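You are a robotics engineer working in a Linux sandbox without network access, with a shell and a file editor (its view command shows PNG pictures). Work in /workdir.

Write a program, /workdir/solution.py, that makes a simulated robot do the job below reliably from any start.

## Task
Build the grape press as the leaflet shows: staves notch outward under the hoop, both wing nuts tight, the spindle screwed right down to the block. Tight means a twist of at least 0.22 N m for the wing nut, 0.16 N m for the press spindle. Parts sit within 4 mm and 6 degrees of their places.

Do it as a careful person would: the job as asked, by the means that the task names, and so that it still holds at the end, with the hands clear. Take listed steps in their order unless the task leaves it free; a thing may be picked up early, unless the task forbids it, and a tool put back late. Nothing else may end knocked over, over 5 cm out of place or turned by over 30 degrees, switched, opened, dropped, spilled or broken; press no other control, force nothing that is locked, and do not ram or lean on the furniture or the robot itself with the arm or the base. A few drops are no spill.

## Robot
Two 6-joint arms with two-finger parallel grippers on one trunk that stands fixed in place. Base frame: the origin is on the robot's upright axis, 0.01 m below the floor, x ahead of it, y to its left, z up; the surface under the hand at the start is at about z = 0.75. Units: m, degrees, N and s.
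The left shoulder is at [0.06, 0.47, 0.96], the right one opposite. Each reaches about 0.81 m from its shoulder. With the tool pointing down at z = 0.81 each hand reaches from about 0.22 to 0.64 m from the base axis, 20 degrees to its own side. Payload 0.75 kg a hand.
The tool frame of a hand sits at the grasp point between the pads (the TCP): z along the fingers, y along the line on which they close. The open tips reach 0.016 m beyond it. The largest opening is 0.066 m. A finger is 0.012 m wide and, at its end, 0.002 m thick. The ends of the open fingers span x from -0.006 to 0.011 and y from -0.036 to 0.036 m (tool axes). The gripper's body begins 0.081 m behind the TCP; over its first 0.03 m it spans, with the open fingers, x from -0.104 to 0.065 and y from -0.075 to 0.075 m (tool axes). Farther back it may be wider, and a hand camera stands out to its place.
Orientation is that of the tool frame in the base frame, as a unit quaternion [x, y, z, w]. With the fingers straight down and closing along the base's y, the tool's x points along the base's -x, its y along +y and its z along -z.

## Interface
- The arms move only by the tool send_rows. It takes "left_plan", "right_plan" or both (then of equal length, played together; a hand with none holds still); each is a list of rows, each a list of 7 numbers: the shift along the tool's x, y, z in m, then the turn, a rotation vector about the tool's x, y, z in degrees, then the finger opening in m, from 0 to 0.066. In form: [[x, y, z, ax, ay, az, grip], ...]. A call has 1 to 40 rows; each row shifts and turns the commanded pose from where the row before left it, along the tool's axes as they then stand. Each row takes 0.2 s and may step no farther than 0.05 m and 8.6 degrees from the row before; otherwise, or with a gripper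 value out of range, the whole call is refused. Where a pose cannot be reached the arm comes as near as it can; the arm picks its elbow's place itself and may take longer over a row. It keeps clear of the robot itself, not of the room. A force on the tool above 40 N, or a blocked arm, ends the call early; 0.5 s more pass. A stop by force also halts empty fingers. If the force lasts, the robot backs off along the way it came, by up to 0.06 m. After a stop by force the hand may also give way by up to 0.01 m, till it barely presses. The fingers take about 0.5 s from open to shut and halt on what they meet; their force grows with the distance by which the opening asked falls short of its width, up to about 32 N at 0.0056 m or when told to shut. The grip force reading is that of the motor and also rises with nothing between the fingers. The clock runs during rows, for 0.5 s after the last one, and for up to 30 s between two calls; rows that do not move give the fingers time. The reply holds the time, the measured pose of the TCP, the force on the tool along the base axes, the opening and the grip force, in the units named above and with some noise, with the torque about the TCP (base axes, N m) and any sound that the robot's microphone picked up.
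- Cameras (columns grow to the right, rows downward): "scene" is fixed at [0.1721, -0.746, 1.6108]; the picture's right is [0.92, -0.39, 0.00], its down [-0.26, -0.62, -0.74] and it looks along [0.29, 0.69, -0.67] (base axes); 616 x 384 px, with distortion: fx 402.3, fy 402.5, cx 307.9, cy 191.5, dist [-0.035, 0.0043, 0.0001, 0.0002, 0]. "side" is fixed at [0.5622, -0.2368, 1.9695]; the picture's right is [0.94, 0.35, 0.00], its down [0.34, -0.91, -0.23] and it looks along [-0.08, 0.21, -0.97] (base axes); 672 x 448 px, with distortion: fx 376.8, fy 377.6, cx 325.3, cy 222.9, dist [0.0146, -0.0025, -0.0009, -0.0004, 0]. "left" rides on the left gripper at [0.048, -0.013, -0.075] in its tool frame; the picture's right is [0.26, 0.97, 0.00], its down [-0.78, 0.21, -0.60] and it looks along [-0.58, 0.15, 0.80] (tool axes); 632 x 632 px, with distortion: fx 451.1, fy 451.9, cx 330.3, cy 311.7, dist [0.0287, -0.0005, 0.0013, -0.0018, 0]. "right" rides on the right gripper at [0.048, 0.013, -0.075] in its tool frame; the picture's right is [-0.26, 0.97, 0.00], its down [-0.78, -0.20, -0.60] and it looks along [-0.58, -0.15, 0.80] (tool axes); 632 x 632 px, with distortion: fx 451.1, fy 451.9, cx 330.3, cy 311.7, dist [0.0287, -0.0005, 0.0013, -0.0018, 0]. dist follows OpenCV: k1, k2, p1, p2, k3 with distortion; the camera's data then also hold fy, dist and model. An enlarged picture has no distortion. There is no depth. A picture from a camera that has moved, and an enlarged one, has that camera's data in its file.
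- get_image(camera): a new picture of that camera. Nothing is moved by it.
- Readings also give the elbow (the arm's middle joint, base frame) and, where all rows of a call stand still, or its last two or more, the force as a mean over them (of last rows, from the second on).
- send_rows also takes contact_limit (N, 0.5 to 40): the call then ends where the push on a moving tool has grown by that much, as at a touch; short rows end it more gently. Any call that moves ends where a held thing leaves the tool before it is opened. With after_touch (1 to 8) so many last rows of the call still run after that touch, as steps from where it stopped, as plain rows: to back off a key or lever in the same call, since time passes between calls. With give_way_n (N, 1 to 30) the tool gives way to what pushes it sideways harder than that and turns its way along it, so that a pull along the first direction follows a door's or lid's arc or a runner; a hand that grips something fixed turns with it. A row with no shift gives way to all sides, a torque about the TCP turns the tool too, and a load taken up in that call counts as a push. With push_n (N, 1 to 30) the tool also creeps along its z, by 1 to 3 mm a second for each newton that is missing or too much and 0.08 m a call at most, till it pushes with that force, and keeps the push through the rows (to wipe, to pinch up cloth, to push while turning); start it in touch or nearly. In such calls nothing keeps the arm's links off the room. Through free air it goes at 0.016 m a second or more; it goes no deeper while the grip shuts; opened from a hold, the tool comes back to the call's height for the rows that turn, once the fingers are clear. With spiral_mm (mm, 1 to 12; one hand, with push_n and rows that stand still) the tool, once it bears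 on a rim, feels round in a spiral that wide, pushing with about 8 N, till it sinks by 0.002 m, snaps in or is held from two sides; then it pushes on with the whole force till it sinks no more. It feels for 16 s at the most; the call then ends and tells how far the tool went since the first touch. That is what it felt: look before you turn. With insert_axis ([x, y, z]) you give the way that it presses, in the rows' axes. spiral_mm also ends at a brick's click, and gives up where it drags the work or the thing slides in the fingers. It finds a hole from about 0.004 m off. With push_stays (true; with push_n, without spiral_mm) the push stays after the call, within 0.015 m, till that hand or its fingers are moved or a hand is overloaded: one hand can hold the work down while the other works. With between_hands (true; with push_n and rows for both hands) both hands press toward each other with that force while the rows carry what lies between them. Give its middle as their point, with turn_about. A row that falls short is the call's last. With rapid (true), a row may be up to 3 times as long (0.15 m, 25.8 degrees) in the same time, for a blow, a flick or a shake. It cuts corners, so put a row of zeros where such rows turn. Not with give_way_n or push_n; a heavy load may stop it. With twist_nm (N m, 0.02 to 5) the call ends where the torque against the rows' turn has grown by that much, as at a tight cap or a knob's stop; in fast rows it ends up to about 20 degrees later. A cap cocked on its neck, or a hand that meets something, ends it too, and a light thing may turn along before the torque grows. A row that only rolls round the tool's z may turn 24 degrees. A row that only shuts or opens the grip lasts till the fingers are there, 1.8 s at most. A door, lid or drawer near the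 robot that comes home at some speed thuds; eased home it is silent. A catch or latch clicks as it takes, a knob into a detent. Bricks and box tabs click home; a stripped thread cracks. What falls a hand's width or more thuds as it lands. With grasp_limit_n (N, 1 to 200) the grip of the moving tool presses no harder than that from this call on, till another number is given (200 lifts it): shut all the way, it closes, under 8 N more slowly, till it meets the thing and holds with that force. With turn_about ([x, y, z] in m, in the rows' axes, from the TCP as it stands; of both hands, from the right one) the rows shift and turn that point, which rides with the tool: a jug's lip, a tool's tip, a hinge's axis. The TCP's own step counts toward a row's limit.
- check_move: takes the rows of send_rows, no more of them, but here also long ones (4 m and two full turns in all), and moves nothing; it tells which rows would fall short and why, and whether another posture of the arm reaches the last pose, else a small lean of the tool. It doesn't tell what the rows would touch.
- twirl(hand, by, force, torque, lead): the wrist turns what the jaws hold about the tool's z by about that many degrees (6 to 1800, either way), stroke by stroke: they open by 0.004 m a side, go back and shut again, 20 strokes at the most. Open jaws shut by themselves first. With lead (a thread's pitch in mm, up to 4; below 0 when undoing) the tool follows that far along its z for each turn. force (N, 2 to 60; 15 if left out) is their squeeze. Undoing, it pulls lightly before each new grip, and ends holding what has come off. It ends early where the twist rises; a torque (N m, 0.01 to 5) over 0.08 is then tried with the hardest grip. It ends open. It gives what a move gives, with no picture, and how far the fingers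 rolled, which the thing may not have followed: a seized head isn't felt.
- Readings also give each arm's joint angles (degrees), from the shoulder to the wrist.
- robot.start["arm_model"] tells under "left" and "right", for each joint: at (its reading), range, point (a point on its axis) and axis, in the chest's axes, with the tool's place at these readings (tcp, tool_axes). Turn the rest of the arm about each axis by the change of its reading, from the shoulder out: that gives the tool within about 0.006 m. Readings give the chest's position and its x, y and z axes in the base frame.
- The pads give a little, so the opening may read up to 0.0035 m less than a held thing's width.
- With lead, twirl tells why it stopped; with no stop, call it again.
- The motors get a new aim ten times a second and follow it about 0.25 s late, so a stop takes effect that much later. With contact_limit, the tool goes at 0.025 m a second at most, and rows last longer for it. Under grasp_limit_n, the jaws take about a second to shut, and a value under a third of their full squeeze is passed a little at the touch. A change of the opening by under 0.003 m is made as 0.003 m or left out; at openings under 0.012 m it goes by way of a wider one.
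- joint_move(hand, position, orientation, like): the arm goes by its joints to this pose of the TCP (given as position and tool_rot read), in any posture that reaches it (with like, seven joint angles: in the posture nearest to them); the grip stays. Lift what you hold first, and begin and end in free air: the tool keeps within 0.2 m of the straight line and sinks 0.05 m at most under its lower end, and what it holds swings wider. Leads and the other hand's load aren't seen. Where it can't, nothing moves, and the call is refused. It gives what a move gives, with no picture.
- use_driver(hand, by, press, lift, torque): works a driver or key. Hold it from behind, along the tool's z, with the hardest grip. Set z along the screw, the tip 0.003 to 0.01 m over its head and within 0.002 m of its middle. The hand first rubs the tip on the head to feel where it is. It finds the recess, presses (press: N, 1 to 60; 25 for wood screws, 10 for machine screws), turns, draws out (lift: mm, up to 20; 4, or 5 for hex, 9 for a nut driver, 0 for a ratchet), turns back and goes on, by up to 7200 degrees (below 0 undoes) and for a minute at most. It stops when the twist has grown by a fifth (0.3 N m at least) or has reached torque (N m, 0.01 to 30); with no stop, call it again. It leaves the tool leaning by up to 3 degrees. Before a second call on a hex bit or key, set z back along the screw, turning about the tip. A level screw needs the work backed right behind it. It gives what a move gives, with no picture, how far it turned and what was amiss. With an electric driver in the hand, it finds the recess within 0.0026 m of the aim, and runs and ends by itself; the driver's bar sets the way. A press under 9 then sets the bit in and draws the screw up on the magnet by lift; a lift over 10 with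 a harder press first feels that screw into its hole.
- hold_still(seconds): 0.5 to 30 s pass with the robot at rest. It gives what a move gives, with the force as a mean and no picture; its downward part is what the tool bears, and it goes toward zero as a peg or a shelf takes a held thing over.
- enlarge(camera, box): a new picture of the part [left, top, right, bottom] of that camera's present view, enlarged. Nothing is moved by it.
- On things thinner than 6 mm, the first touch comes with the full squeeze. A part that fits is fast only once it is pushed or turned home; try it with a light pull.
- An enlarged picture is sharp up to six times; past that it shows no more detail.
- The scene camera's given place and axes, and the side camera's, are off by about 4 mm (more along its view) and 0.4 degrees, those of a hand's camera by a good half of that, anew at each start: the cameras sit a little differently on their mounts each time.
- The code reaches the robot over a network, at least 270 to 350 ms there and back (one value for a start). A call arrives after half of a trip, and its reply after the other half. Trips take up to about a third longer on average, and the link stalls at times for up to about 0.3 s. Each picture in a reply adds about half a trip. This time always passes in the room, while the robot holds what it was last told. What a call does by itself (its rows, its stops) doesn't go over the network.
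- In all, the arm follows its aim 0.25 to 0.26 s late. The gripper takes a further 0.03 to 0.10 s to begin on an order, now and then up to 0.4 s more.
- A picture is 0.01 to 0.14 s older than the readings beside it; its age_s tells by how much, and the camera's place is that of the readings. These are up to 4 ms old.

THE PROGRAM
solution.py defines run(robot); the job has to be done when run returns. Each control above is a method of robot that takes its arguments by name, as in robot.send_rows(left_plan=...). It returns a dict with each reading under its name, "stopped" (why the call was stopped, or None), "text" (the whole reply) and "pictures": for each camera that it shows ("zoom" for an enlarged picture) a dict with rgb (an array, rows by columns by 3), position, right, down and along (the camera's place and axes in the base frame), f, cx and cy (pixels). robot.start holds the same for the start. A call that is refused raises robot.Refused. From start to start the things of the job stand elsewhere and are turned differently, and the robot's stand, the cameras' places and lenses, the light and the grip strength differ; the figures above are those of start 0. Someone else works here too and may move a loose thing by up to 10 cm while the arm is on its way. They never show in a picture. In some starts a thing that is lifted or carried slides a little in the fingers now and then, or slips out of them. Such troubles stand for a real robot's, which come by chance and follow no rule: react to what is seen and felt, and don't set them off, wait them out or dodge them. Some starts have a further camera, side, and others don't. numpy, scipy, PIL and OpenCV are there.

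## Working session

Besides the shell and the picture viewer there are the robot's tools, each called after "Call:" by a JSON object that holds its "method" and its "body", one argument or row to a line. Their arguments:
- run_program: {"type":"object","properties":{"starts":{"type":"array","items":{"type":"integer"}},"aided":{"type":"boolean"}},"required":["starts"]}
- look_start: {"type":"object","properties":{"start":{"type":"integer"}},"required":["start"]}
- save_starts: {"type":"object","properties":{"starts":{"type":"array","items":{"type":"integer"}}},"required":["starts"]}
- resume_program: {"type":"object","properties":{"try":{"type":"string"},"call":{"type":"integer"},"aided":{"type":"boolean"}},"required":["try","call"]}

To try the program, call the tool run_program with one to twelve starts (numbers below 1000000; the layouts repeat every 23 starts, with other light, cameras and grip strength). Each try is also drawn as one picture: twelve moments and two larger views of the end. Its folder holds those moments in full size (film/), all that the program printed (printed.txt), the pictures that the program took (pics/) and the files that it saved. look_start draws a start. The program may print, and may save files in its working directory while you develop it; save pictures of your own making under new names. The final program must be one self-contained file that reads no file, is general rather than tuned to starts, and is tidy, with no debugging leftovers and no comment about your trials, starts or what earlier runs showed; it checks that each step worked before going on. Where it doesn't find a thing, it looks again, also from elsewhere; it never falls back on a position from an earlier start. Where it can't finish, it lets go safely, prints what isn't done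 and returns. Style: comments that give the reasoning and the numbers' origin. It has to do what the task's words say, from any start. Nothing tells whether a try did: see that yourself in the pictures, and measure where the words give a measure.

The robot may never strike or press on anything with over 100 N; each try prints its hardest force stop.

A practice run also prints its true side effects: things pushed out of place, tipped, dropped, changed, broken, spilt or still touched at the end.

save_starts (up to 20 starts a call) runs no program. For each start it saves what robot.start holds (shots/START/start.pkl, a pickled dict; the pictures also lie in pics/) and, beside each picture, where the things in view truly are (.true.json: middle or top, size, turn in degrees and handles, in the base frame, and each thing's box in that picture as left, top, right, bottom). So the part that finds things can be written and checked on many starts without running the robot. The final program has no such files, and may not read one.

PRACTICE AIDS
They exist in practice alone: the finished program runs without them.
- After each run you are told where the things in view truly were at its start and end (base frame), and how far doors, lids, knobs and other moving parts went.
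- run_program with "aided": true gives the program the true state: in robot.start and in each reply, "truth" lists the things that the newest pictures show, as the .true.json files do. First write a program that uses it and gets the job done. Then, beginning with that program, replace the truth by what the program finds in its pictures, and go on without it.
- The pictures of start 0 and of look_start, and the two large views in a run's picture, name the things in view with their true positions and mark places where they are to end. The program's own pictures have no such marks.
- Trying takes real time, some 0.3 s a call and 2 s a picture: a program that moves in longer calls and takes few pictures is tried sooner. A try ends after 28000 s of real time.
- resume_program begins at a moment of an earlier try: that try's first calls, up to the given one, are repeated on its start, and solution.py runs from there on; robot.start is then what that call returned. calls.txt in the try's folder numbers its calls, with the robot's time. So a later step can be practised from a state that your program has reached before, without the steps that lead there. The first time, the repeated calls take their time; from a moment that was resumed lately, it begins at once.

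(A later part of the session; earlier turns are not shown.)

```bash
cd /workdir && cat src/p4_plan.py
```

```text
# ---------------------------------------------------------------------------------------------
# Planning. Costs have no unit: about 1 is "a little awkward", infinite is "can't be done".
# ---------------------------------------------------------------------------------------------

AMPLE = 25  # room enough for fast moves, in which the soft arm is off its path by up to 15 mm
RUNG = 15  # between the heights of a way up
REGRASP_COST = 8
TABLE_SIDE = 540  # this far to either side of the press, a thing is well on the table
STEPS_UP = shift(np.outer([0, 25], Z))  # the hand comes and goes from straight above


def room(points, things, slack=0):
    """For each thing (row) and each set of points (column), their distance less some slack, up to AMPLE."""
    out = np.full((len(things), len(points)), float(AMPLE))
    points, slack = np.float32(points), np.broadcast_to(slack, points.shape[:2])
    low, high = points.min((0, 1)), points.max((0, 1))
    for gaps, thing in zip(out, things):
        mesh = thing.kind.mesh
        if norm(thing.middle - np.clip(thing.middle, low, high)) < mesh.radius + AMPLE + slack.max():
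            local = apply(np.float32(inv(thing.pose)), points)
            x, y, z = np.moveaxis(abs(local - np.float32(mesh.middle)) - np.float32(mesh.half), -1, 0)
            near = np.maximum(np.maximum(x, y), z) < AMPLE + slack
            apart = np.min([distance(solid, *local[near].T) for solid in thing.kind.solids], 0)
            if thing.kind is STAVE and thing.seat is not None:
                apart += 4  # loose in its pocket, its top gives way by that much to a fingertip
            np.minimum.at(gaps, np.nonzero(near)[0], apart - slack[near])
    return out


def slack_of(hand):
    """The room that dots of the hand need: behind the fingertips they stand farther apart, and a wrong angle tells more."""
    return np.clip(0.07 * (16 - hand[:, 2]), 0, 6)


def strain(joints, give=0):
    """The cost of postures near a straight elbow or wrist, or near the end of the shoulder's or the roll's range."""
    _, shoulder, elbow, _, wrist, roll = np.moveaxis(joints, -1, 0)
    excess = [(shoulder - 66) / 2, (62 - elbow) / 7, (35 - wrist) / 12, (abs(roll) - 145) / 15]
    return np.where(in_reach(joints, give), (np.maximum(excess, 0) ** 2).sum(0), np.inf)


def crowding(gap):
    return np.where(gap > 1, (5 / np.maximum(gap, 1)) ** 2, np.inf)


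def grasp_cost(arm, tools, kg=0, give=0):
    """The cost of pinching from above, best with a level closing line, and of lifting; obstacles aside."""
    cost = np.full(tools.shape[:-2], np.inf)
    fair = (tools[..., 2, 2] < -0.1 + 0.02 * give) & (abs(tools[..., 2, 1]) < 0.45)
    fair &= norm(apply(tools, np.negative(LINKS[5])) - arm.shoulder, axis=-1) < 640  # saves time
    if fair.any():
        # The camera sees a held thing best from below the fingers, with the tool leaning by some 30 degrees.
        tilt = np.degrees(np.arctan2(-tools[fair][:, 2, 0], -tools[fair][:, 2, 2]))
        joints = arm.solve(tools[fair])
        heavy = np.maximum(arm.burden(joints, kg) - (STALL - 1), 0) / 0.3
        cost[fair] = strain(joints, give) + ((tilt - 30) / 35) ** 2 + (4 * tools[fair][:, 2, 1]) ** 2 + heavy ** 2
        for balk in arm.balks:
            cost[fair] += 20 * (abs(joints - balk) < [3, 6, 12, 20, 15, 20]).all(-1)
    return cost


@functools.cache
def grasps_of(kind):
    """Tool poses in a thing's frame, all round each pinch where the fingers are clear of it, their widths and costs."""
    found = []
    for (point, line, width, cost, bite), sign in itertools.product(kind.pinches, (1, -1)):
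        frame = shift(point) @ yaw(heading(sign * line) - 90) @ turn(90 * sign * line[2] * X)
        step = 2.5 if cost >= REGRASP_COST else 7.5  # a last resort serves where reach is tight
        tools = frame @ aimed(ORIGIN, 0, np.arange(-180, 180, step)) @ shift(bite * Z)
        clear = room(apply(tools, finger_dots(width + STRADDLE)), [Thing(kind, np.eye(4))])[0] > 0
        found += [(tool, width, cost) for tool in tools[clear]]
    return [np.array(column) for column in zip(*found)]


def raised(arm, tool, foot, heights):
    """Tool poses that have a point of the tool, the foot of what it holds, so much higher.

    Where the elbow would have to straighten, the tool leans back about that point: a degree gains some 4 mm.
    """
    wrist, shoulder = apply(tool, np.negative(LINKS[5])), arm.shoulder + arm.faults[:3]
    leans = turn(np.outer(np.arange(0, 25, 0.25), apply(yaw(heading(wrist - shoulder)), -Y)), apply(tool, foot))
    rises = np.multiply.outer(heights, Z)
    stretch = norm(apply(leans, wrist) + rises[..., None, :] - shoulder, axis=-1)
    return shift(rises) @ leans[np.maximum(stretch, max(587, norm(wrist - shoulder) + 1)).argmin(-1)] @ tool


def way_up(arm, tool, foot=TIP):
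    """Joint readings that raise the tool rung by rung. High up, where leaning no longer helps, the shoulder lifts on."""
    joints = arm.solve(raised(arm, tool, foot, np.arange(20) * RUNG))
    last = int(np.cumprod((in_reach(joints, 8) & (joints[:, 2] > min(joints[0, 2], 39) - 2))[1:]).sum())
    joints[last:] = joints[last]
    joints[last:, 1] -= np.arange(20 - last) * np.degrees(RUNG / norm(place_of(tool) - arm.shoulder))
    return joints


# One carry: the tool's pose in the thing's frame, the pinch's width, the thing's pose once it is
# pinched, where it is to go, and whether that is a goal rather than a spot on the table.
Carry = namedtuple('Carry', 'cost arm grasp width start target final')


def straddle(thing, carry):
    """The opening with which the fingers come down round a thing; where they stand askew to it, a wider one."""
    if np.allclose(carry.start, thing.pose):
        return carry.width + STRADDLE
    openings = carry.width + STRADDLE + np.arange(0, 40, 4)
    gaps = room(apply(carry.start @ carry.grasp, list(map(finger_dots, openings))), [thing])[0]
    return openings[(gaps >= min(gaps.max(), 5)).argmax()]


class Scene:
    """What stands where, and which moves that leaves."""

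    def __init__(self, arms, base):
        self.arms, self.base, self.things = arms, base, [base]
        self.table, self.stand = base.pose[2, 3], Thing(STAND, np.eye(4))

    def others(self, *left_out):
        held = [arm.held for arm in self.arms]
        return [thing for thing in (*self.things, self.stand) if thing not in left_out and thing not in held]

    def bodies(self, *left_out):
        return [thing.body for thing in self.others(self.stand, *left_out)]

    def unseated(self, kind):
        return [thing for thing in self.things if thing.kind is kind and thing.seat is None]

    def at_press(self, thing):
        return (abs(apply(inv(self.base.pose), thing.middle)[:2]) < [90, 135]).all()

    def missing(self, kind):
        return STOCK.get(kind, 1) - sum(thing.kind is kind for thing in self.things)

    def elbow_room(self, arm, joints):
        """For each posture, the room round the forearm."""
        return room(apply(arm.frames(joints)[2], FOREARM), self.others(), FOREARM_RADIUS).min(0)

    def leeway(self, arm, joints):
        """For each posture, the room round forearm, open hand and what it holds."""
        dots = [arm.hand(arm.gap), apply(arm.in_hand, arm.held.kind.dots)] if arm.held else [arm.hand(WIDE_OPEN)]
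        points = apply(arm.frames(joints)[5], np.concatenate(dots))
        return np.min([*room(points, self.others()), self.elbow_room(arm, joints), points[..., 2].min(1) - self.table], 0)

    def route(self, arm, tool):
        """Joint readings that take the arm to a tool pose: up as far as needed, across, and down."""
        up, down = (way_up(arm, end, place_of(arm.in_hand) if arm.held else TIP) for end in (arm.tool, tool))
        # Along the way the arm needs to be no freer than it ever gets above its ends.
        free = [self.leeway(arm, way) for way in (up, down)]
        needed = min(AMPLE, *(gaps.max() for gaps in free)) - 2
        first, last = (np.flatnonzero(gaps > needed)[::2] for gaps in free)
        heights = [arm.frames(way)[5, :, 2, 3] for way in (up, down)]
        for i, j in sorted(itertools.product(first, last), key=lambda pair: sum(pair) + max(pair)):
            if arm.held and heights[0][i] < heights[1][j] - RUNG and i < first[-1]:
                continue  # a loaded shoulder falls behind, so it does its lifting first
            across = sweep([up[i], down[j]], arm)
            if self.leeway(arm, np.linspace(up[i], down[j], 2 * len(across))).min() > needed - 1:
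                return np.concatenate([up[1:i + 1], across, down[:j][::-1]])
        return np.concatenate([up[1:], sweep([up[-1], PARKED, down[-1]], arm), down[-2::-1]])

    def way_in(self, arm):
        """Joint readings that slide the held thing over the table till it is near enough for the shoulder to lift."""
        kind, liftable = arm.held.kind, STALL - 0.85
        if arm.burden(arm.joints, kind.kg) < liftable:
            return []
        inward = apply(yaw(heading(arm.shoulder - place_of(arm.tool))), X)
        tools = yaw(np.arange(-20, 21), arm.shoulder)[:, None] @ shift(np.outer(np.arange(16) * 12, inward)) @ arm.tool
        joints, dots = arm.solve(tools), np.concatenate([arm.hand(arm.gap), apply(arm.in_hand, kind.dots)])
        # Raised a little, so that what it lies on does not count.
        gaps = np.array([room(apply(above(row, 8), dots), self.others()).min(0) for row in tools])
        aside = abs((tools @ arm.in_hand)[..., 1, 3] - self.base.pose[1, 3])
        free = (gaps > min(gaps[20, 0] - 2, 12)) & in_reach(joints, 8) & (aside < max(aside[20, 0] + 5, TABLE_SIDE))
        unseen, ways, queue = set(map(tuple, np.argwhere(free))), {(20, 0): []}, [(20, 0)]
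        for i, j in queue:
            for cell in (i, j + 1), (i - 1, j + 1), (i + 1, j + 1), (i - 1, j), (i + 1, j):
                if cell in unseen and cell not in ways:
                    ways[cell] = ways[i, j] + [joints[cell]]
                    queue.append(cell)
        burdens = np.maximum(arm.burden(joints, kind.kg), liftable)
        return ways[min(ways, key=lambda cell: burdens[cell] + len(ways[cell]) / 500)]

    def reach_costs(self, kind, poses):
        """The cost of each grasp (last axis) for each arm with a thing at each pose (first axis), on a bare table.

        In place of a pose there may be a row of them, one for each grasp.
        """
        tools = poses.reshape(len(poses), -1, 4, 4) @ grasps_of(kind)[0]
        costs = np.stack([grasp_cost(arm, tools, kind.kg) for arm in self.arms])
        for arm, cost in zip(self.arms, costs):
            fair = np.isfinite(cost)
            lows = (tools[fair][:, 2, :3] @ arm.palm.corners.T).min(-1) + tools[fair][:, 2, 3]
            cost[fair] += np.where(lows > self.table + 6, 0, np.inf)
        return costs.swapaxes(0, 1)

    def first_pinches(self, thing):
        """For each arm and grasp: the cost of taking a thing where it is, and its pose once it is pinched.

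        A thin part that no hand can face squarely is pinched askew, and then swivels to fit the fingers.
        """
        grasps, widths, _ = grasps_of(thing.kind)
        tips, angles = apply(thing.pose @ grasps, TIP), np.arange(-40, 41, 10)
        poses = shift(tips) @ yaw(angles)[:, None] @ shift(-tips) @ thing.pose
        askew = np.where(widths < 15, REGRASP_COST + abs(angles[:, None, None]) / 4, np.inf)
        askew[angles == 0] = 0
        costs = self.reach_costs(thing.kind, poses) + askew
        return costs.min(0), poses[costs.argmin(0), np.arange(len(grasps))]

    def obstacle_cost(self, arm, opening, tool, others):
        hand = arm.hand(opening)
        points, slack = apply(STEPS_UP @ tool, hand), slack_of(hand)
        if (points[0, :, 2] - slack).min() < self.table - 0.5:
            return np.inf
        return float(crowding(min(room(points, others, slack).min(), self.elbow_room(arm, arm.solve(tool[None]))[0] / 2)))

    def spots(self, thing, anyhow=False):
        """Poses on free patches of the table, within easy reach, in which a thing can be set down.

        anyhow: leaning as it does now, though it may not stay so.
        """
        places = np.array([(x, self.base.pose[1, 3] + y, self.table + 10)
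                           for x in range(290, 600, 30) for y in range(-480, 481, 30)])
        size = norm(thing.kind.mesh.corners[:, :2], axis=1).max() + (25 if thing.kind is SPINDLE else 0)
        disc = np.concatenate([apply(yaw(np.arange(0, 360, 15)), r * X) for r in np.linspace(5, size + 30, 5)])
        gaps = [room(places[:, None] + rings, self.others(thing)).min(0) for rings in (disc * size / (size + 30), disc)]
        reach = norm([places - arm.shoulder for arm in self.arms], axis=2)
        cost = crowding(gaps[0] / 3) + crowding(gaps[1] + 30) * 50 + np.maximum(240 + size - places[:, 0], 0) / 10
        chosen = []
        for wanted in (reach.max(0), reach[0], reach[1]) * 2:  # handy for both arms, for the left, for the right
            best = np.argmin(cost + ((wanted - 480) / 80) ** 2)
            if np.isfinite(cost[best]):
                chosen.append(places[best] - 10 * Z)
            cost = np.where(norm(places - places[best], axis=1) < 70, np.inf, cost)
        rests = [grounded(thing.kind.mesh, thing.pose)] if anyhow else thing.rests
        turns = yaw(np.arange(0, 360 if lean(np.array(rests)).max() > 10 else thing.kind.period or 1, 15))
        return np.array([shift(place) @ way @ rest for place in chosen for way in turns for rest in rests]
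                        ).reshape(-1, 4, 4)

    def plan(self, thing, goals, goal_costs=0, limit=np.inf, regrasps=0):
        """The first carry of the cheapest way, with up to so many regrasps, to get a thing to a goal; or None.

        Costs start out without obstacles; those of the best way are filled in until it stays the best.
        """
        if not len(goals):
            return None
        kind, others, first_spot = thing.kind, self.others(thing), 1 + len(goals)
        grasps, widths, doubts = grasps_of(kind)
        poses = np.concatenate([thing.pose[None], goals] + ([self.spots(thing)] if regrasps else []))
        first, starts = self.first_pinches(thing)
        cost, checked = np.concatenate([first[None], self.reach_costs(kind, poses[1:])]) + doubts / 2, set()
        for k, arm in enumerate(self.arms):
            if arm.held is thing:  # the grasp it has is a sure one: it costs half, and may pass the limits a little
                checked.add((0, k, len(grasps)))
                grasps, widths = np.concatenate([grasps, inv(arm.in_hand)[None]]), np.r_[widths, arm.gap]
                cost = np.pad(cost[1:], [(1, 0), (0, 0), (0, 1)], constant_values=np.inf)
                cost[:, k, -1] = np.r_[0, grasp_cost(arm, poses[1:] @ grasps[-1], kind.kg, 6) / 2]
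        cost[1:first_spot] += np.reshape(goal_costs, (-1, 1, 1))
        if kind in (NUT, SPINDLE) and np.allclose(place_of(goals), place_of(goals[0])):
            # The goals are turns about a thread, and the first stroke must be long for it to catch.
            blocked = [np.roll(cost[1:first_spot], k, 0) > 7 for k in range(len(goals) // 3 + 1)]
            cost[1:first_spot] += 20 * np.maximum.accumulate(blocked).mean(0) ** 2
        while True:
            # What is still to pay once the thing is at a pose, with no regrasp left, with one, and so on.
            to_pay = [np.r_[np.inf, np.zeros(len(goals)), np.full(len(poses) - first_spot, np.inf)][:, None, None]]
            for _ in range(regrasps):
                onward = (cost[first_spot:] + (cost + to_pay[-1]).min(0)).min((1, 2), keepdims=True)
                to_pay.append(np.concatenate([to_pay[0][:first_spot], REGRASP_COST + onward]))
            nodes, stop = [], 0
            while not 0 < stop < first_spot:
                start, total = stop, cost[stop] + cost + to_pay.pop()
                if total.min() >= limit:
                    return None
                stop, k, g = np.unravel_index(total.argmin(), total.shape)
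                if not nodes:
                    carry = Carry(total.min(), self.arms[k], grasps[g], widths[g],
                                  thing.pose if self.arms[k].held else starts[k, g], poses[stop], stop < first_spot)
                nodes += [(start, k, g), (stop, k, g)]
            if checked.issuperset(nodes):
                return carry
            for stop, k, g in set(nodes) - checked:
                arm, pose, opening = self.arms[k], poses[stop], widths[g] + (LET_GO if stop < first_spot else STRADDLE)
                if stop == 0:
                    pose, opening = carry.start, straddle(thing, carry)
                    before, after = room(apply(np.array([thing.pose, pose]), kind.dots), others).T
                    if (after < np.minimum(before - 0.5, 3)).any():  # it would swivel into something
                        cost[0, k, g] = np.inf
                hand = arm.hand(opening)
                coming = room(apply(STEPS_UP @ pose @ grasps[g], hand), [Thing(kind, poses[stop])], slack_of(hand) / 2)
                cost[stop, k, g] += self.obstacle_cost(arm, opening, pose @ grasps[g], others)
                if coming.min() < -0.5 and g < len(doubts):  # the hand would brush the thing itself
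                    cost[stop, k, g] = np.inf
            checked.update(nodes)

    def can_take(self, thing, *gone):
        """Whether a hand could carry a thing off, were some others gone."""
        scene = Scene(self.arms, self.base)
        scene.things = self.others(self.stand, *gone)
        return bool(scene.plan(thing, scene.spots(thing)))

    def pushes(self, thing, angle, moves):
        """Ways to push a thing along with the fingertips: the arm, the fingers' opening, and a tool pose for each move."""
        dots, ahead, others = apply(thing.pose, thing.kind.dots), apply(yaw(angle), X), self.others(thing)
        along, aside, up = apply(yaw(-angle), dots - thing.middle).T
        heel = dots[(along + abs(aside) + up / 2).argmin()]
        way, tilt = (a.ravel() for a in np.meshgrid(np.arange(0, 360, 10), np.arange(-20, 76, 5)))
        # Two fingertips side by side keep it from veering; shut ones fit into narrower gaps.
        for opening, behind, arm in itertools.product((20, 0), (10, 22), self.arms):
            tools = moves[:, None] @ aimed(heel - behind * ahead + 5 * Z, way, tilt)
            cost = strain(arm.solve(tools)).max(0) / 4 + (tilt / 50) ** 2 + opening / 4 * abs(tools[0, :, :3, 1] @ ahead)
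            for k in np.argsort(cost)[:min(np.sum(cost < 4), 60)]:
                if (room(apply(STEPS_UP @ tools[0, k], arm.hand(opening)), [thing]).min() > 2
                        and all(self.obstacle_cost(arm, opening, tool, others) < 10 for tool in tools[:, k])):
                    yield arm, opening, tools[:, k]

    def plan_shove(self, thing):
        """A short push, best towards the robot, after which a hand can take a thing; and its pose then."""
        relief, handy = Relief(self.table, self.bodies(thing)), [350, np.clip(thing.middle[1], -300, 300), self.table]
        cost = {(length, angle): norm(thing.middle + apply(yaw(angle), length * X) - handy) + 1.1 * length
                for length in (40, 80, 120) for angle in range(0, 360, 15)}
        for length, angle in sorted(cost, key=cost.get):
            moves = shift(np.outer(np.arange(0, length + 21, 20), apply(yaw(angle), X)))
            poses = relief.drop(thing.kind, thing.pose, moves[:-1])[0] @ thing.pose
            ends = apply(poses[[0, -1]], thing.kind.dots)[..., 0].min(1)
            # It must not run into anything, nor get near the table's edge.
            if np.diff(poses[:, 2, 3]).max() < 3 and ends[1] > min(ends[0], 250):
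                push = next(self.pushes(thing, angle, moves), None)
                if push and self.can_take(Thing(thing.kind, poses[-1]), thing):
                    return *push, poses[-1]
        raise Trouble(f'no hand can get at the {thing.kind.name}')

    def pocket_costs(self, pockets):
        """For each set of filled pockets (as bits), the least cost of filling the rest.

        Staves that are in get in the hand's way at the other pockets, so the order matters.
        """
        staves = [Thing(STAVE, pocket, pocket) for pocket in pockets]
        fixed = [thing for thing in self.things if thing.kind is not STAVE]
        grasps, widths, doubts = grasps_of(STAVE)
        loose = self.unseated(STAVE)
        # A grasp that few staves offer where they stand has to be got on a free spot.
        at_once = np.sort(self.reach_costs(STAVE, np.array([thing.pose for thing in loose])), 0)[2]
        fetch = np.minimum(at_once, REGRASP_COST + self.reach_costs(STAVE, self.spots(loose[0])).min(0))
        filled = (np.arange(256)[:, None] >> np.arange(8)) % 2 == 1
        step = np.full((256, 8), 1000.0)
        costs = self.reach_costs(STAVE, pockets) + fetch + doubts
        for k, arm, g in np.argwhere(np.isfinite(costs)):
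            hand = self.arms[arm].hand(widths[g] + LET_GO)
            gaps = room(apply(STEPS_UP @ pockets[k] @ grasps[g], hand), staves + fixed, slack_of(hand)).min(1)
            gap = np.minimum(np.where(filled, gaps[:8], AMPLE).min(1), gaps[8:].min())
            step[:, k] = np.minimum(step[:, k], costs[k, arm, g] + crowding(gap))
        rest = np.zeros(256)
        for bits in range(254, -1, -1):
            rest[bits] = min(step[bits, k] + rest[bits | 1 << k] for k in np.flatnonzero(~filled[bits]))
        return rest

    def viewpoints(self, arm, body, near):
        """Tool poses from which the hand's camera sees a body: one close to it and to a posture, then from other sides."""
        mesh, pose = body
        point = apply(pose, mesh.middle)
        ways = heading(point - arm.shoulder) + np.arange(-160, 161, 20)
        away, way, tilt = (a.ravel() for a in np.meshgrid([0, 40, 90, 160], ways, np.arange(-10, 71, 10)))
        tools = gazing(arm, point, max(140, 2.2 * mesh.radius + 50) + away, way, tilt)
        joints = arm.solve(tools)
        cost = strain(joints) / 2 + away / 50 + ((tilt - 25) / 30) ** 2 + abs(joints - near).max(1) / 40
        sights = place_of(tools @ arm.mount) - point
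        blockers = [thing for thing in self.others() if norm(thing.middle - point) > 10]
        while np.isfinite(cost).any():
            k = cost.argmin()
            cost[k] = np.inf
            sight = point + np.outer(np.linspace(0.15, 1, 24), sights[k])
            if room(sight[None], blockers).min() > 3 and self.leeway(arm, joints[k:k + 1])[0] >= AMPLE - 1:
                yield tools[k]
                cost += 8 * np.maximum(sights @ sights[k] / norm(sights, axis=1) / norm(sights[k]) - 0.3, 0)


def gazing(arm, point, away, way, tilt):
    """Tool poses with a point so far from the camera, in the upper half of its picture, clear of the fingers."""
    seen = apply(arm.mount, np.multiply.outer(away, [0, -0.27, 0.96]))
    return aimed(point, way, tilt) @ shift(TIP - seen)
```

```bash
cd /workdir && cat src/p6_job.py src/p8_run.py
```

```text
# ---------------------------------------------------------------------------------------------
# Taking and placing
# ---------------------------------------------------------------------------------------------

def misfit(kind, pose, seat):
    """How far a pose is from a seat: sideways, upward, in lean and in turn."""
    off = inv(seat) @ pose
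    return np.array([norm((place_of(pose) - place_of(seat))[:2]), pose[2, 3] - seat[2, 3], lean(off),
                     abs(wrap(heading(off[:3, 0]), kind.period)) if kind.period else 0])


class Handler(Lookout):
    """Takes parts and puts them down."""

    def close_views(self, arm, thing):
        """The hand's picture and, for a thing at the press, the fixed cameras', all set true on the press base."""
        views, base = [arm.look()], self.scene.base
        if self.scene.at_press(thing):
            views += self.enlarged(self.fixed, [thing.middle], 2.4 * thing.kind.mesh.radius + 40)
            for view in views:
                fit = refine([view], [base.body], self.middle, [1, 1, 1, 0.2, 0.2, 0.2],
                             self.scene.bodies(base, thing) + [thing.body])
                if fit.support > 0.45 and fit.count > 60:
                    if view is views[0]:
                        arm.sight(view, fit, self.middle)
                        arm.calibrate()
                    view.pose = inv(fit.move) @ view.pose
        return views

    def inspect(self, arm, thing, near):
        """Look at a thing from close by and correct its pose; also see that its neighbours are still there."""
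        # Which way round a fallen thing lies shows only from some sides.
        views, wanted = [], 1 if len(thing.rests) == 1 else 3
        for tool in itertools.islice(self.scene.viewpoints(arm, thing.body, near), wanted + 1):
            self.go(arm, tool, WIDE_OPEN)
            views = (views + [arm.look()])[-wanted:]
            pose, fit = recognise(views, thing.kind, thing.pose, 12, self.scene.bodies(thing), thing.loose)
            if len(views) == wanted and fit.support > FAINT and fit.count > 25:
                thing.pose = pose
                for other in self.vanished(views + self.enlarged(self.fixed, [thing.middle], 380), thing):
                    raise Lost(other)
                return
        arm.balks.append(near)
        raise Lost(thing)

    def check_place(self, views, thing, span, loose):
        """Correct the pose of a thing that is at most a few mm off."""
        fit = locate(views, [thing.body], shift(thing.middle), [span, span, 0, 0, 0, span],
                     [span / 2, span / 2, 0.7 * loose, 0.3 * loose, 0.3 * loose, span / 2], self.scene.bodies(thing))
        if fit.support < SEEN or fit.count < 25:
            raise Lost(thing)
        thing.pose = fit.move @ thing.pose

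    def check_hold(self, arm):
        """See how a thing sits in the fingers now."""
        thing = arm.held
        thing.pose = arm.tool @ arm.in_hand
        views, others = self.close_views(arm, thing), self.scene.bodies()
        # It can slide between the pads and swing about the closing line; the rest is nearly fixed.
        frame, freedom = arm.tool @ shift(TIP), np.array([1, 0.4, 1, 0.7, 2, 0.7])
        fit = locate(views, [thing.body], frame, np.zeros(6), freedom, others)
        for span in [8, 0, 8, 4, 20, 4], [15, 0, 15, 12, 50, 8]:
            wide = locate(views, [thing.body], frame, span, 5 * freedom, others)
            fit = wide if wide.support > fit.support + 0.08 and merit(wide) > merit(fit) else fit
            if fit.support > FAINT:
                break
        thing.pose = fit.move @ thing.pose
        arm.in_hand = inv(arm.tool) @ thing.pose

    def take(self, thing, carry):
        """Pinch a thing and lift it a little."""
        arm, swivel = carry.arm, inv(thing.pose) @ carry.start
        grasp = swivel @ carry.grasp
        self.go(arm, raised(arm, thing.pose @ grasp, TIP, 32), straddle(thing, carry))
        for height, span, within in (27, 6, (2, 3, 2)), (0, 3, (2, 3, 2)), (0, 0, (1, 1, 1.5)):
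            if arm.settle(raised(arm, thing.pose @ grasp, TIP, height), within=within) > 6:
                arm.balks.append(arm.solve(thing.pose @ grasp))
                raise Lost(thing)  # something is in the way that the scene doesn't have there
            if span:
                self.check_place([arm.look()], thing, span, thing.loose)
        arm.grip(0)
        arm.held, arm.in_hand = thing, inv(arm.tool) @ thing.pose @ swivel
        if slide := self.scene.way_in(arm):
            arm.travel(slide)
        arm.travel(way_up(arm, arm.tool, place_of(arm.in_hand))[1:4])
        self.check_hold(arm)

    def hover(self, arm, seat, height):
        """Take the held thing from afar to some height over a seat, and see how it is held there."""
        self.go(arm, raised(arm, seat @ inv(arm.in_hand), place_of(arm.in_hand), height + 10))
        self.bring(arm, seat, height, (2, 3, 2))
        self.check_hold(arm)

    def bring(self, arm, seat, height, within):
        """Take the held thing the last bit to some height over a seat; gives how far off it stays."""
        foot = place_of(arm.in_hand)
        return arm.settle(raised(arm, seat @ inv(arm.in_hand), foot, height), foot, within)

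    def lower(self, arm, pose, beyond):
        """Take the held thing down to a pose and let the shoulder sink on by so much; gives how far it went on.

        Were the other joints to go on too, they would shove a thing that is held up sideways.
        """
        path = arm.line(arm.tool, pose @ inv(arm.in_hand), 1.5)
        sink = np.degrees(beyond / norm((place_of(pose) - arm.shoulder)[:2]))
        arm.follow(np.concatenate([path, path[-1] + np.outer([0.5, 1], [0, sink, 0, 0, 0, 0])]))
        return pose[2, 3] - (arm.tool @ arm.in_hand)[2, 3]

    def put(self, arm, seat, depth):
        """Lower the held thing into a seat whose last so many mm are a close fit. False if it won't go in.

        The arm lands within about 1 mm of its aim, which is more than some seats leave, so the thing
        pecks lightly at places round the aim till it sinks in.
        """
        thing = arm.held
        heights = np.arange(depth + 14, depth + 110, 8)
        gaps = room(apply(shift(np.outer(heights, Z)) @ seat, thing.kind.dots), self.scene.others()).min(0)
        clear = heights[(gaps > 9).argmax()]  # from there down it may pass close by other things
        self.hover(arm, seat, clear)
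        if clear > heights[0]:
            self.bring(arm, seat, clear - 3, (1.5, 3, 1.5))
            self.bring(arm, seat, heights[0] + 2, (2, 3, 2))
            self.check_hold(arm)
        self.bring(arm, seat, heights[0], (1.2, 2, 1.5))
        for attempt in range(14):
            aim = shift(apply(yaw(137.5 * attempt), 0.5 * np.sqrt(max(attempt - 2, 0)) * X)) @ seat
            if self.bring(arm, aim, depth + 2, (0.6, 1.2, 0.8)) > 6 and attempt > 1:
                break  # something is in the way
            if not depth or self.lower(arm, above(aim, depth - 1), 6) > 2.5:
                for beyond in (5, 14, 25):  # what rubs gets a firmer push, of up to 8 N
                    if self.lower(arm, seat, beyond) > -1.8:
                        break
                self.check_hold(arm)
                if (misfit(thing.kind, thing.pose, seat) < [3, 2.5, 5, 5]).all():
                    return True
            self.bring(arm, seat, depth + 5, (2, 3, 2))
            self.check_hold(arm)
        arm.balks.append(arm.solve(seat @ inv(arm.in_hand)))
        return False

    def release(self, arm, thing, most=STRADDLE):
        """Take the push off, open by as much as the neighbours allow, and rise."""
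        arm.held = None
        arm.follow([arm.joints])
        openings = np.minimum(arm.gap + 1.5 + np.arange(LET_GO, most + 1, 2), WIDE_OPEN)  # the pads give by 1.5 mm
        hands = np.array([apply(arm.tool, arm.hand(opening)) for opening in openings])
        gaps = room(hands, self.scene.others(thing)).min(0)
        arm.grip(openings[np.cumprod(gaps > min(gaps[0], 7) - 0.5).sum() - 1])
        arm.travel(way_up(arm, arm.tool)[1:4])

    def set_down(self, arm, spot):
        """Leave the held thing on the table."""
        thing = arm.held
        for _ in range(3):
            self.hover(arm, spot, 16)
            self.bring(arm, spot, 5, (3, 2, 1))
            self.lower(arm, spot, 6)
            self.check_hold(arm)
            if lean(thing.pose @ inv(spot)) < 5:  # a stave topples from 8 degrees on
                break
        self.release(arm, thing)
        thing.pose = shift((place_of(thing.pose) - place_of(spot)) * [1, 1, 0]) @ spot

    def put_aside(self, thing):
        """Take a thing, held or not, to the handiest free spot."""
        scene = self.scene
        carry = scene.plan(thing, scene.spots(thing)) or scene.plan(thing, scene.spots(thing, anyhow=True))
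        if not carry:
            raise Trouble(f'no hand can carry the {thing.kind.name} from where it is')
        if not carry.arm.held:
            self.inspect(carry.arm, thing, carry.arm.solve(carry.start @ carry.grasp))
            self.take(thing, carry)
        self.set_down(carry.arm, carry.target)

    def shove(self, thing):
        """Push a thing to where a hand can take it. It may veer, so it then counts as lost."""
        arm, opening, tools, target = self.scene.plan_shove(thing)
        self.go(arm, raised(arm, tools[0], TIP, 32), opening)
        for tool in raised(arm, tools[0], TIP, 25), *tools:
            if arm.settle(tool, within=(3, 1.5, 3)) > 8:
                break
        arm.travel(way_up(arm, arm.tool)[1:4])
        thing.pose = target
        raise Lost(thing)

    def make_way(self, thing):
        """No hand can take a thing: move its nearest neighbour off if that helps, or else the thing itself."""
        apart = {other: norm(other.middle - thing.middle) - other.kind.mesh.radius
                 for other in self.scene.others(thing) if other.kind.pinches and other.seat is None}
        near = [other for other in sorted(apart, key=apart.get) if apart[other] < 90 and self.scene.can_take(other)]
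        if near and self.scene.can_take(thing, *near):
            self.put_aside(near[0])
        else:
            self.shove(thing)

    def next_carry(self, things, goals, goal_costs):
        """Of some things the one that is cheapest to bring to a goal, and its next carry if there is any."""
        chosen, best, limit = things[0], None, np.inf
        for regrasps, thing in itertools.product(range(3), things):
            if regrasps * REGRASP_COST < limit and (carry := self.scene.plan(thing, goals, goal_costs, limit, regrasps)):
                chosen, best, limit = thing, carry, carry.cost
        return chosen, best

    def fetch(self, kind, goals, goal_costs):
        """Get a loose thing of a kind into a hand, held so that it can go to one of the goals. Gives that carry."""
        for _ in range(7):
            things = self.scene.unseated(kind)
            things = list(filter(self.scene.at_press, things)) or things  # one that sits badly is in the others' way
            thing, carry = self.next_carry(things, goals, goal_costs)
            if carry:
                self.inspect(carry.arm, thing, carry.arm.solve(carry.start @ carry.grasp))
                _, carry = self.next_carry([thing], goals, goal_costs)
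            if not carry:
                self.make_way(thing)
                continue
            self.take(thing, carry)
            _, carry = self.next_carry([thing], goals, goal_costs)
            if not carry:
                self.put_aside(thing)
            elif carry.final:
                return carry
            else:
                self.set_down(carry.arm, carry.target)
        raise Trouble(f'no grasp brings the {kind.name} to its place')

    def leave(self, arm):
        """Let go of a thing in its seat, and see how it sits then."""
        thing = arm.held
        self.release(arm, thing)
        pose, fit = recognise(self.close_views(arm, thing), thing.kind, thing.pose, 4, self.scene.bodies(thing), 5)
        if fit.support < SEEN:
            raise Lost(thing)
        thing.pose = pose


# ---------------------------------------------------------------------------------------------
# The job
# ---------------------------------------------------------------------------------------------

def sits(thing, seat):
    """The task allows 4 mm and 6 degrees. The staves leave the plate less; threads may be part way down."""
    aside, up, leaning, turned = misfit(thing.kind, thing.pose, seat)
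    return (aside < (1.7 if thing.kind is PLATE else 3.3) and -(16 if thing.kind in THREADS else 3.3) < up < 3.3
            and max(leaning, turned) < 5.2)


class Builder(Turner):
    """Goes through the leaflet's steps."""

    def install(self, kind, seats, depth, seat_costs=0):
        """Get a thing of a kind into one of the seats, which are so deep, whatever gets moved or slips."""
        for _ in range(12):
            try:
                for thing, seat in itertools.product(self.scene.unseated(kind), seats):
                    if sits(thing, seat):
                        if kind in THREADS:
                            thing.pose = level(seat, thing.pose[2, 3])
                            self.screw_down(thing)
                        thing.seat = seat
                        return
                carry = self.fetch(kind, seats, seat_costs)
                arm = carry.arm
                thing = arm.held
                if not (self.start_nut(arm, carry.target) if kind is NUT else self.put(arm, carry.target, depth)):
                    self.put_aside(thing)
                elif kind in THREADS:  # it is looked at before each stroke
                    self.release(arm, thing)
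                else:
                    self.leave(arm)
                    if not sits(thing, carry.target):
                        raise Lost(thing)  # the hand may hide too much of it to tell
            except Lost as lost:
                self.find_again(lost.thing, seats if lost.thing.kind is kind else [])
        raise Trouble(f'the {kind.name} does not go into its place')

    def upright(self, place, step):
        """Upright poses at a place in the press, so many degrees apart."""
        return self.scene.base.pose @ shift(place) @ yaw(np.arange(0, 360, step))

    def over(self, kind, height):
        """The place in the press at some height over the middle of the part of a kind, as that really sits."""
        pose = next(thing.pose for thing in self.scene.things if thing.kind is kind)
        return [*place_of(inv(self.scene.base.pose) @ pose)[:2], height]

    def look_around(self):
        self.find_base()
        for arm in self.arms:
            self.calibrate(arm)
        self.take_stock()

    def lay_plate(self):
        self.install(PLATE, self.upright(TRAY_TOP * Z, 15), 0)

    def stand_staves(self):
        pockets = self.upright(POCKET_FLOOR * Z, 45) @ shift(STAVE_RADIUS * X)
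        rest = self.scene.pocket_costs(pockets)
        while True:
            seats = [thing.seat for thing in self.scene.things if thing.kind is STAVE and thing.seat is not None]
            filled = sum(1 << k for k, pocket in enumerate(pockets) if any(np.allclose(pocket, seat) for seat in seats))
            if filled == 255:
                return
            costs = np.array([np.inf if filled >> k & 1 else rest[filled | 1 << k] for k in range(8)])
            self.install(STAVE, pockets, TRAY_TOP - POCKET_FLOOR, costs - costs.min())

    def slip_on_hoop(self):
        self.install(HOOP, self.upright((POCKET_FLOOR + STAVE_STEP) * Z, 180), STAVE_HIGH - STAVE_STEP)

    def stand_block(self):
        # Its hollow foot goes over the plate's peg.
        self.install(BLOCK, self.upright(self.over(PLATE, TRAY_TOP + PLATE_THICK), 15), PLATE_HIGH - PLATE_THICK)

    def lay_beam(self):
        self.install(BEAM, self.upright(COLLAR_TOP * Z, 180), STUD_TOP - COLLAR_TOP)

    def screw_on_nuts(self):
        for side in (-1, 1):
            self.install(NUT, self.upright([0, side * POST_Y, STUD_TOP - NUT_LEAD_IN], 10), NUT_LEAD_IN)

    def screw_in_spindle(self):
        start = self.over(BEAM, COLLAR_TOP + BOSS_TOP - SPINDLE_LEAD_IN)
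        self.install(SPINDLE, self.upright(start, 10), SPINDLE_LEAD_IN)

    def clear_hands(self):
        for arm in self.arms:
            if arm.held:
                self.put_aside(arm.held)
            self.park(arm)


def run(robot):
    builder = Builder(robot)
    steps = [('finding the parts', builder.look_around), ('the plate', builder.lay_plate),
             ('the staves', builder.stand_staves), ('the hoop', builder.slip_on_hoop),
             ('the block', builder.stand_block), ('the beam', builder.lay_beam),
             ('the wing nuts', builder.screw_on_nuts), ('the spindle', builder.screw_in_spindle)]
    for number, (_, step) in enumerate(steps):
        try:
            step()
        except (Trouble, robot.Refused) as trouble:
            print(f'Stopped: {trouble}. Not done: {", ".join(name for name, _ in steps[number:])}.')
            break
    else:
        print('The press is built.')
    try:
        builder.clear_hands()
    except (Trouble, robot.Refused) as trouble:
        print(f'The hands are not clear: {trouble}.')
```

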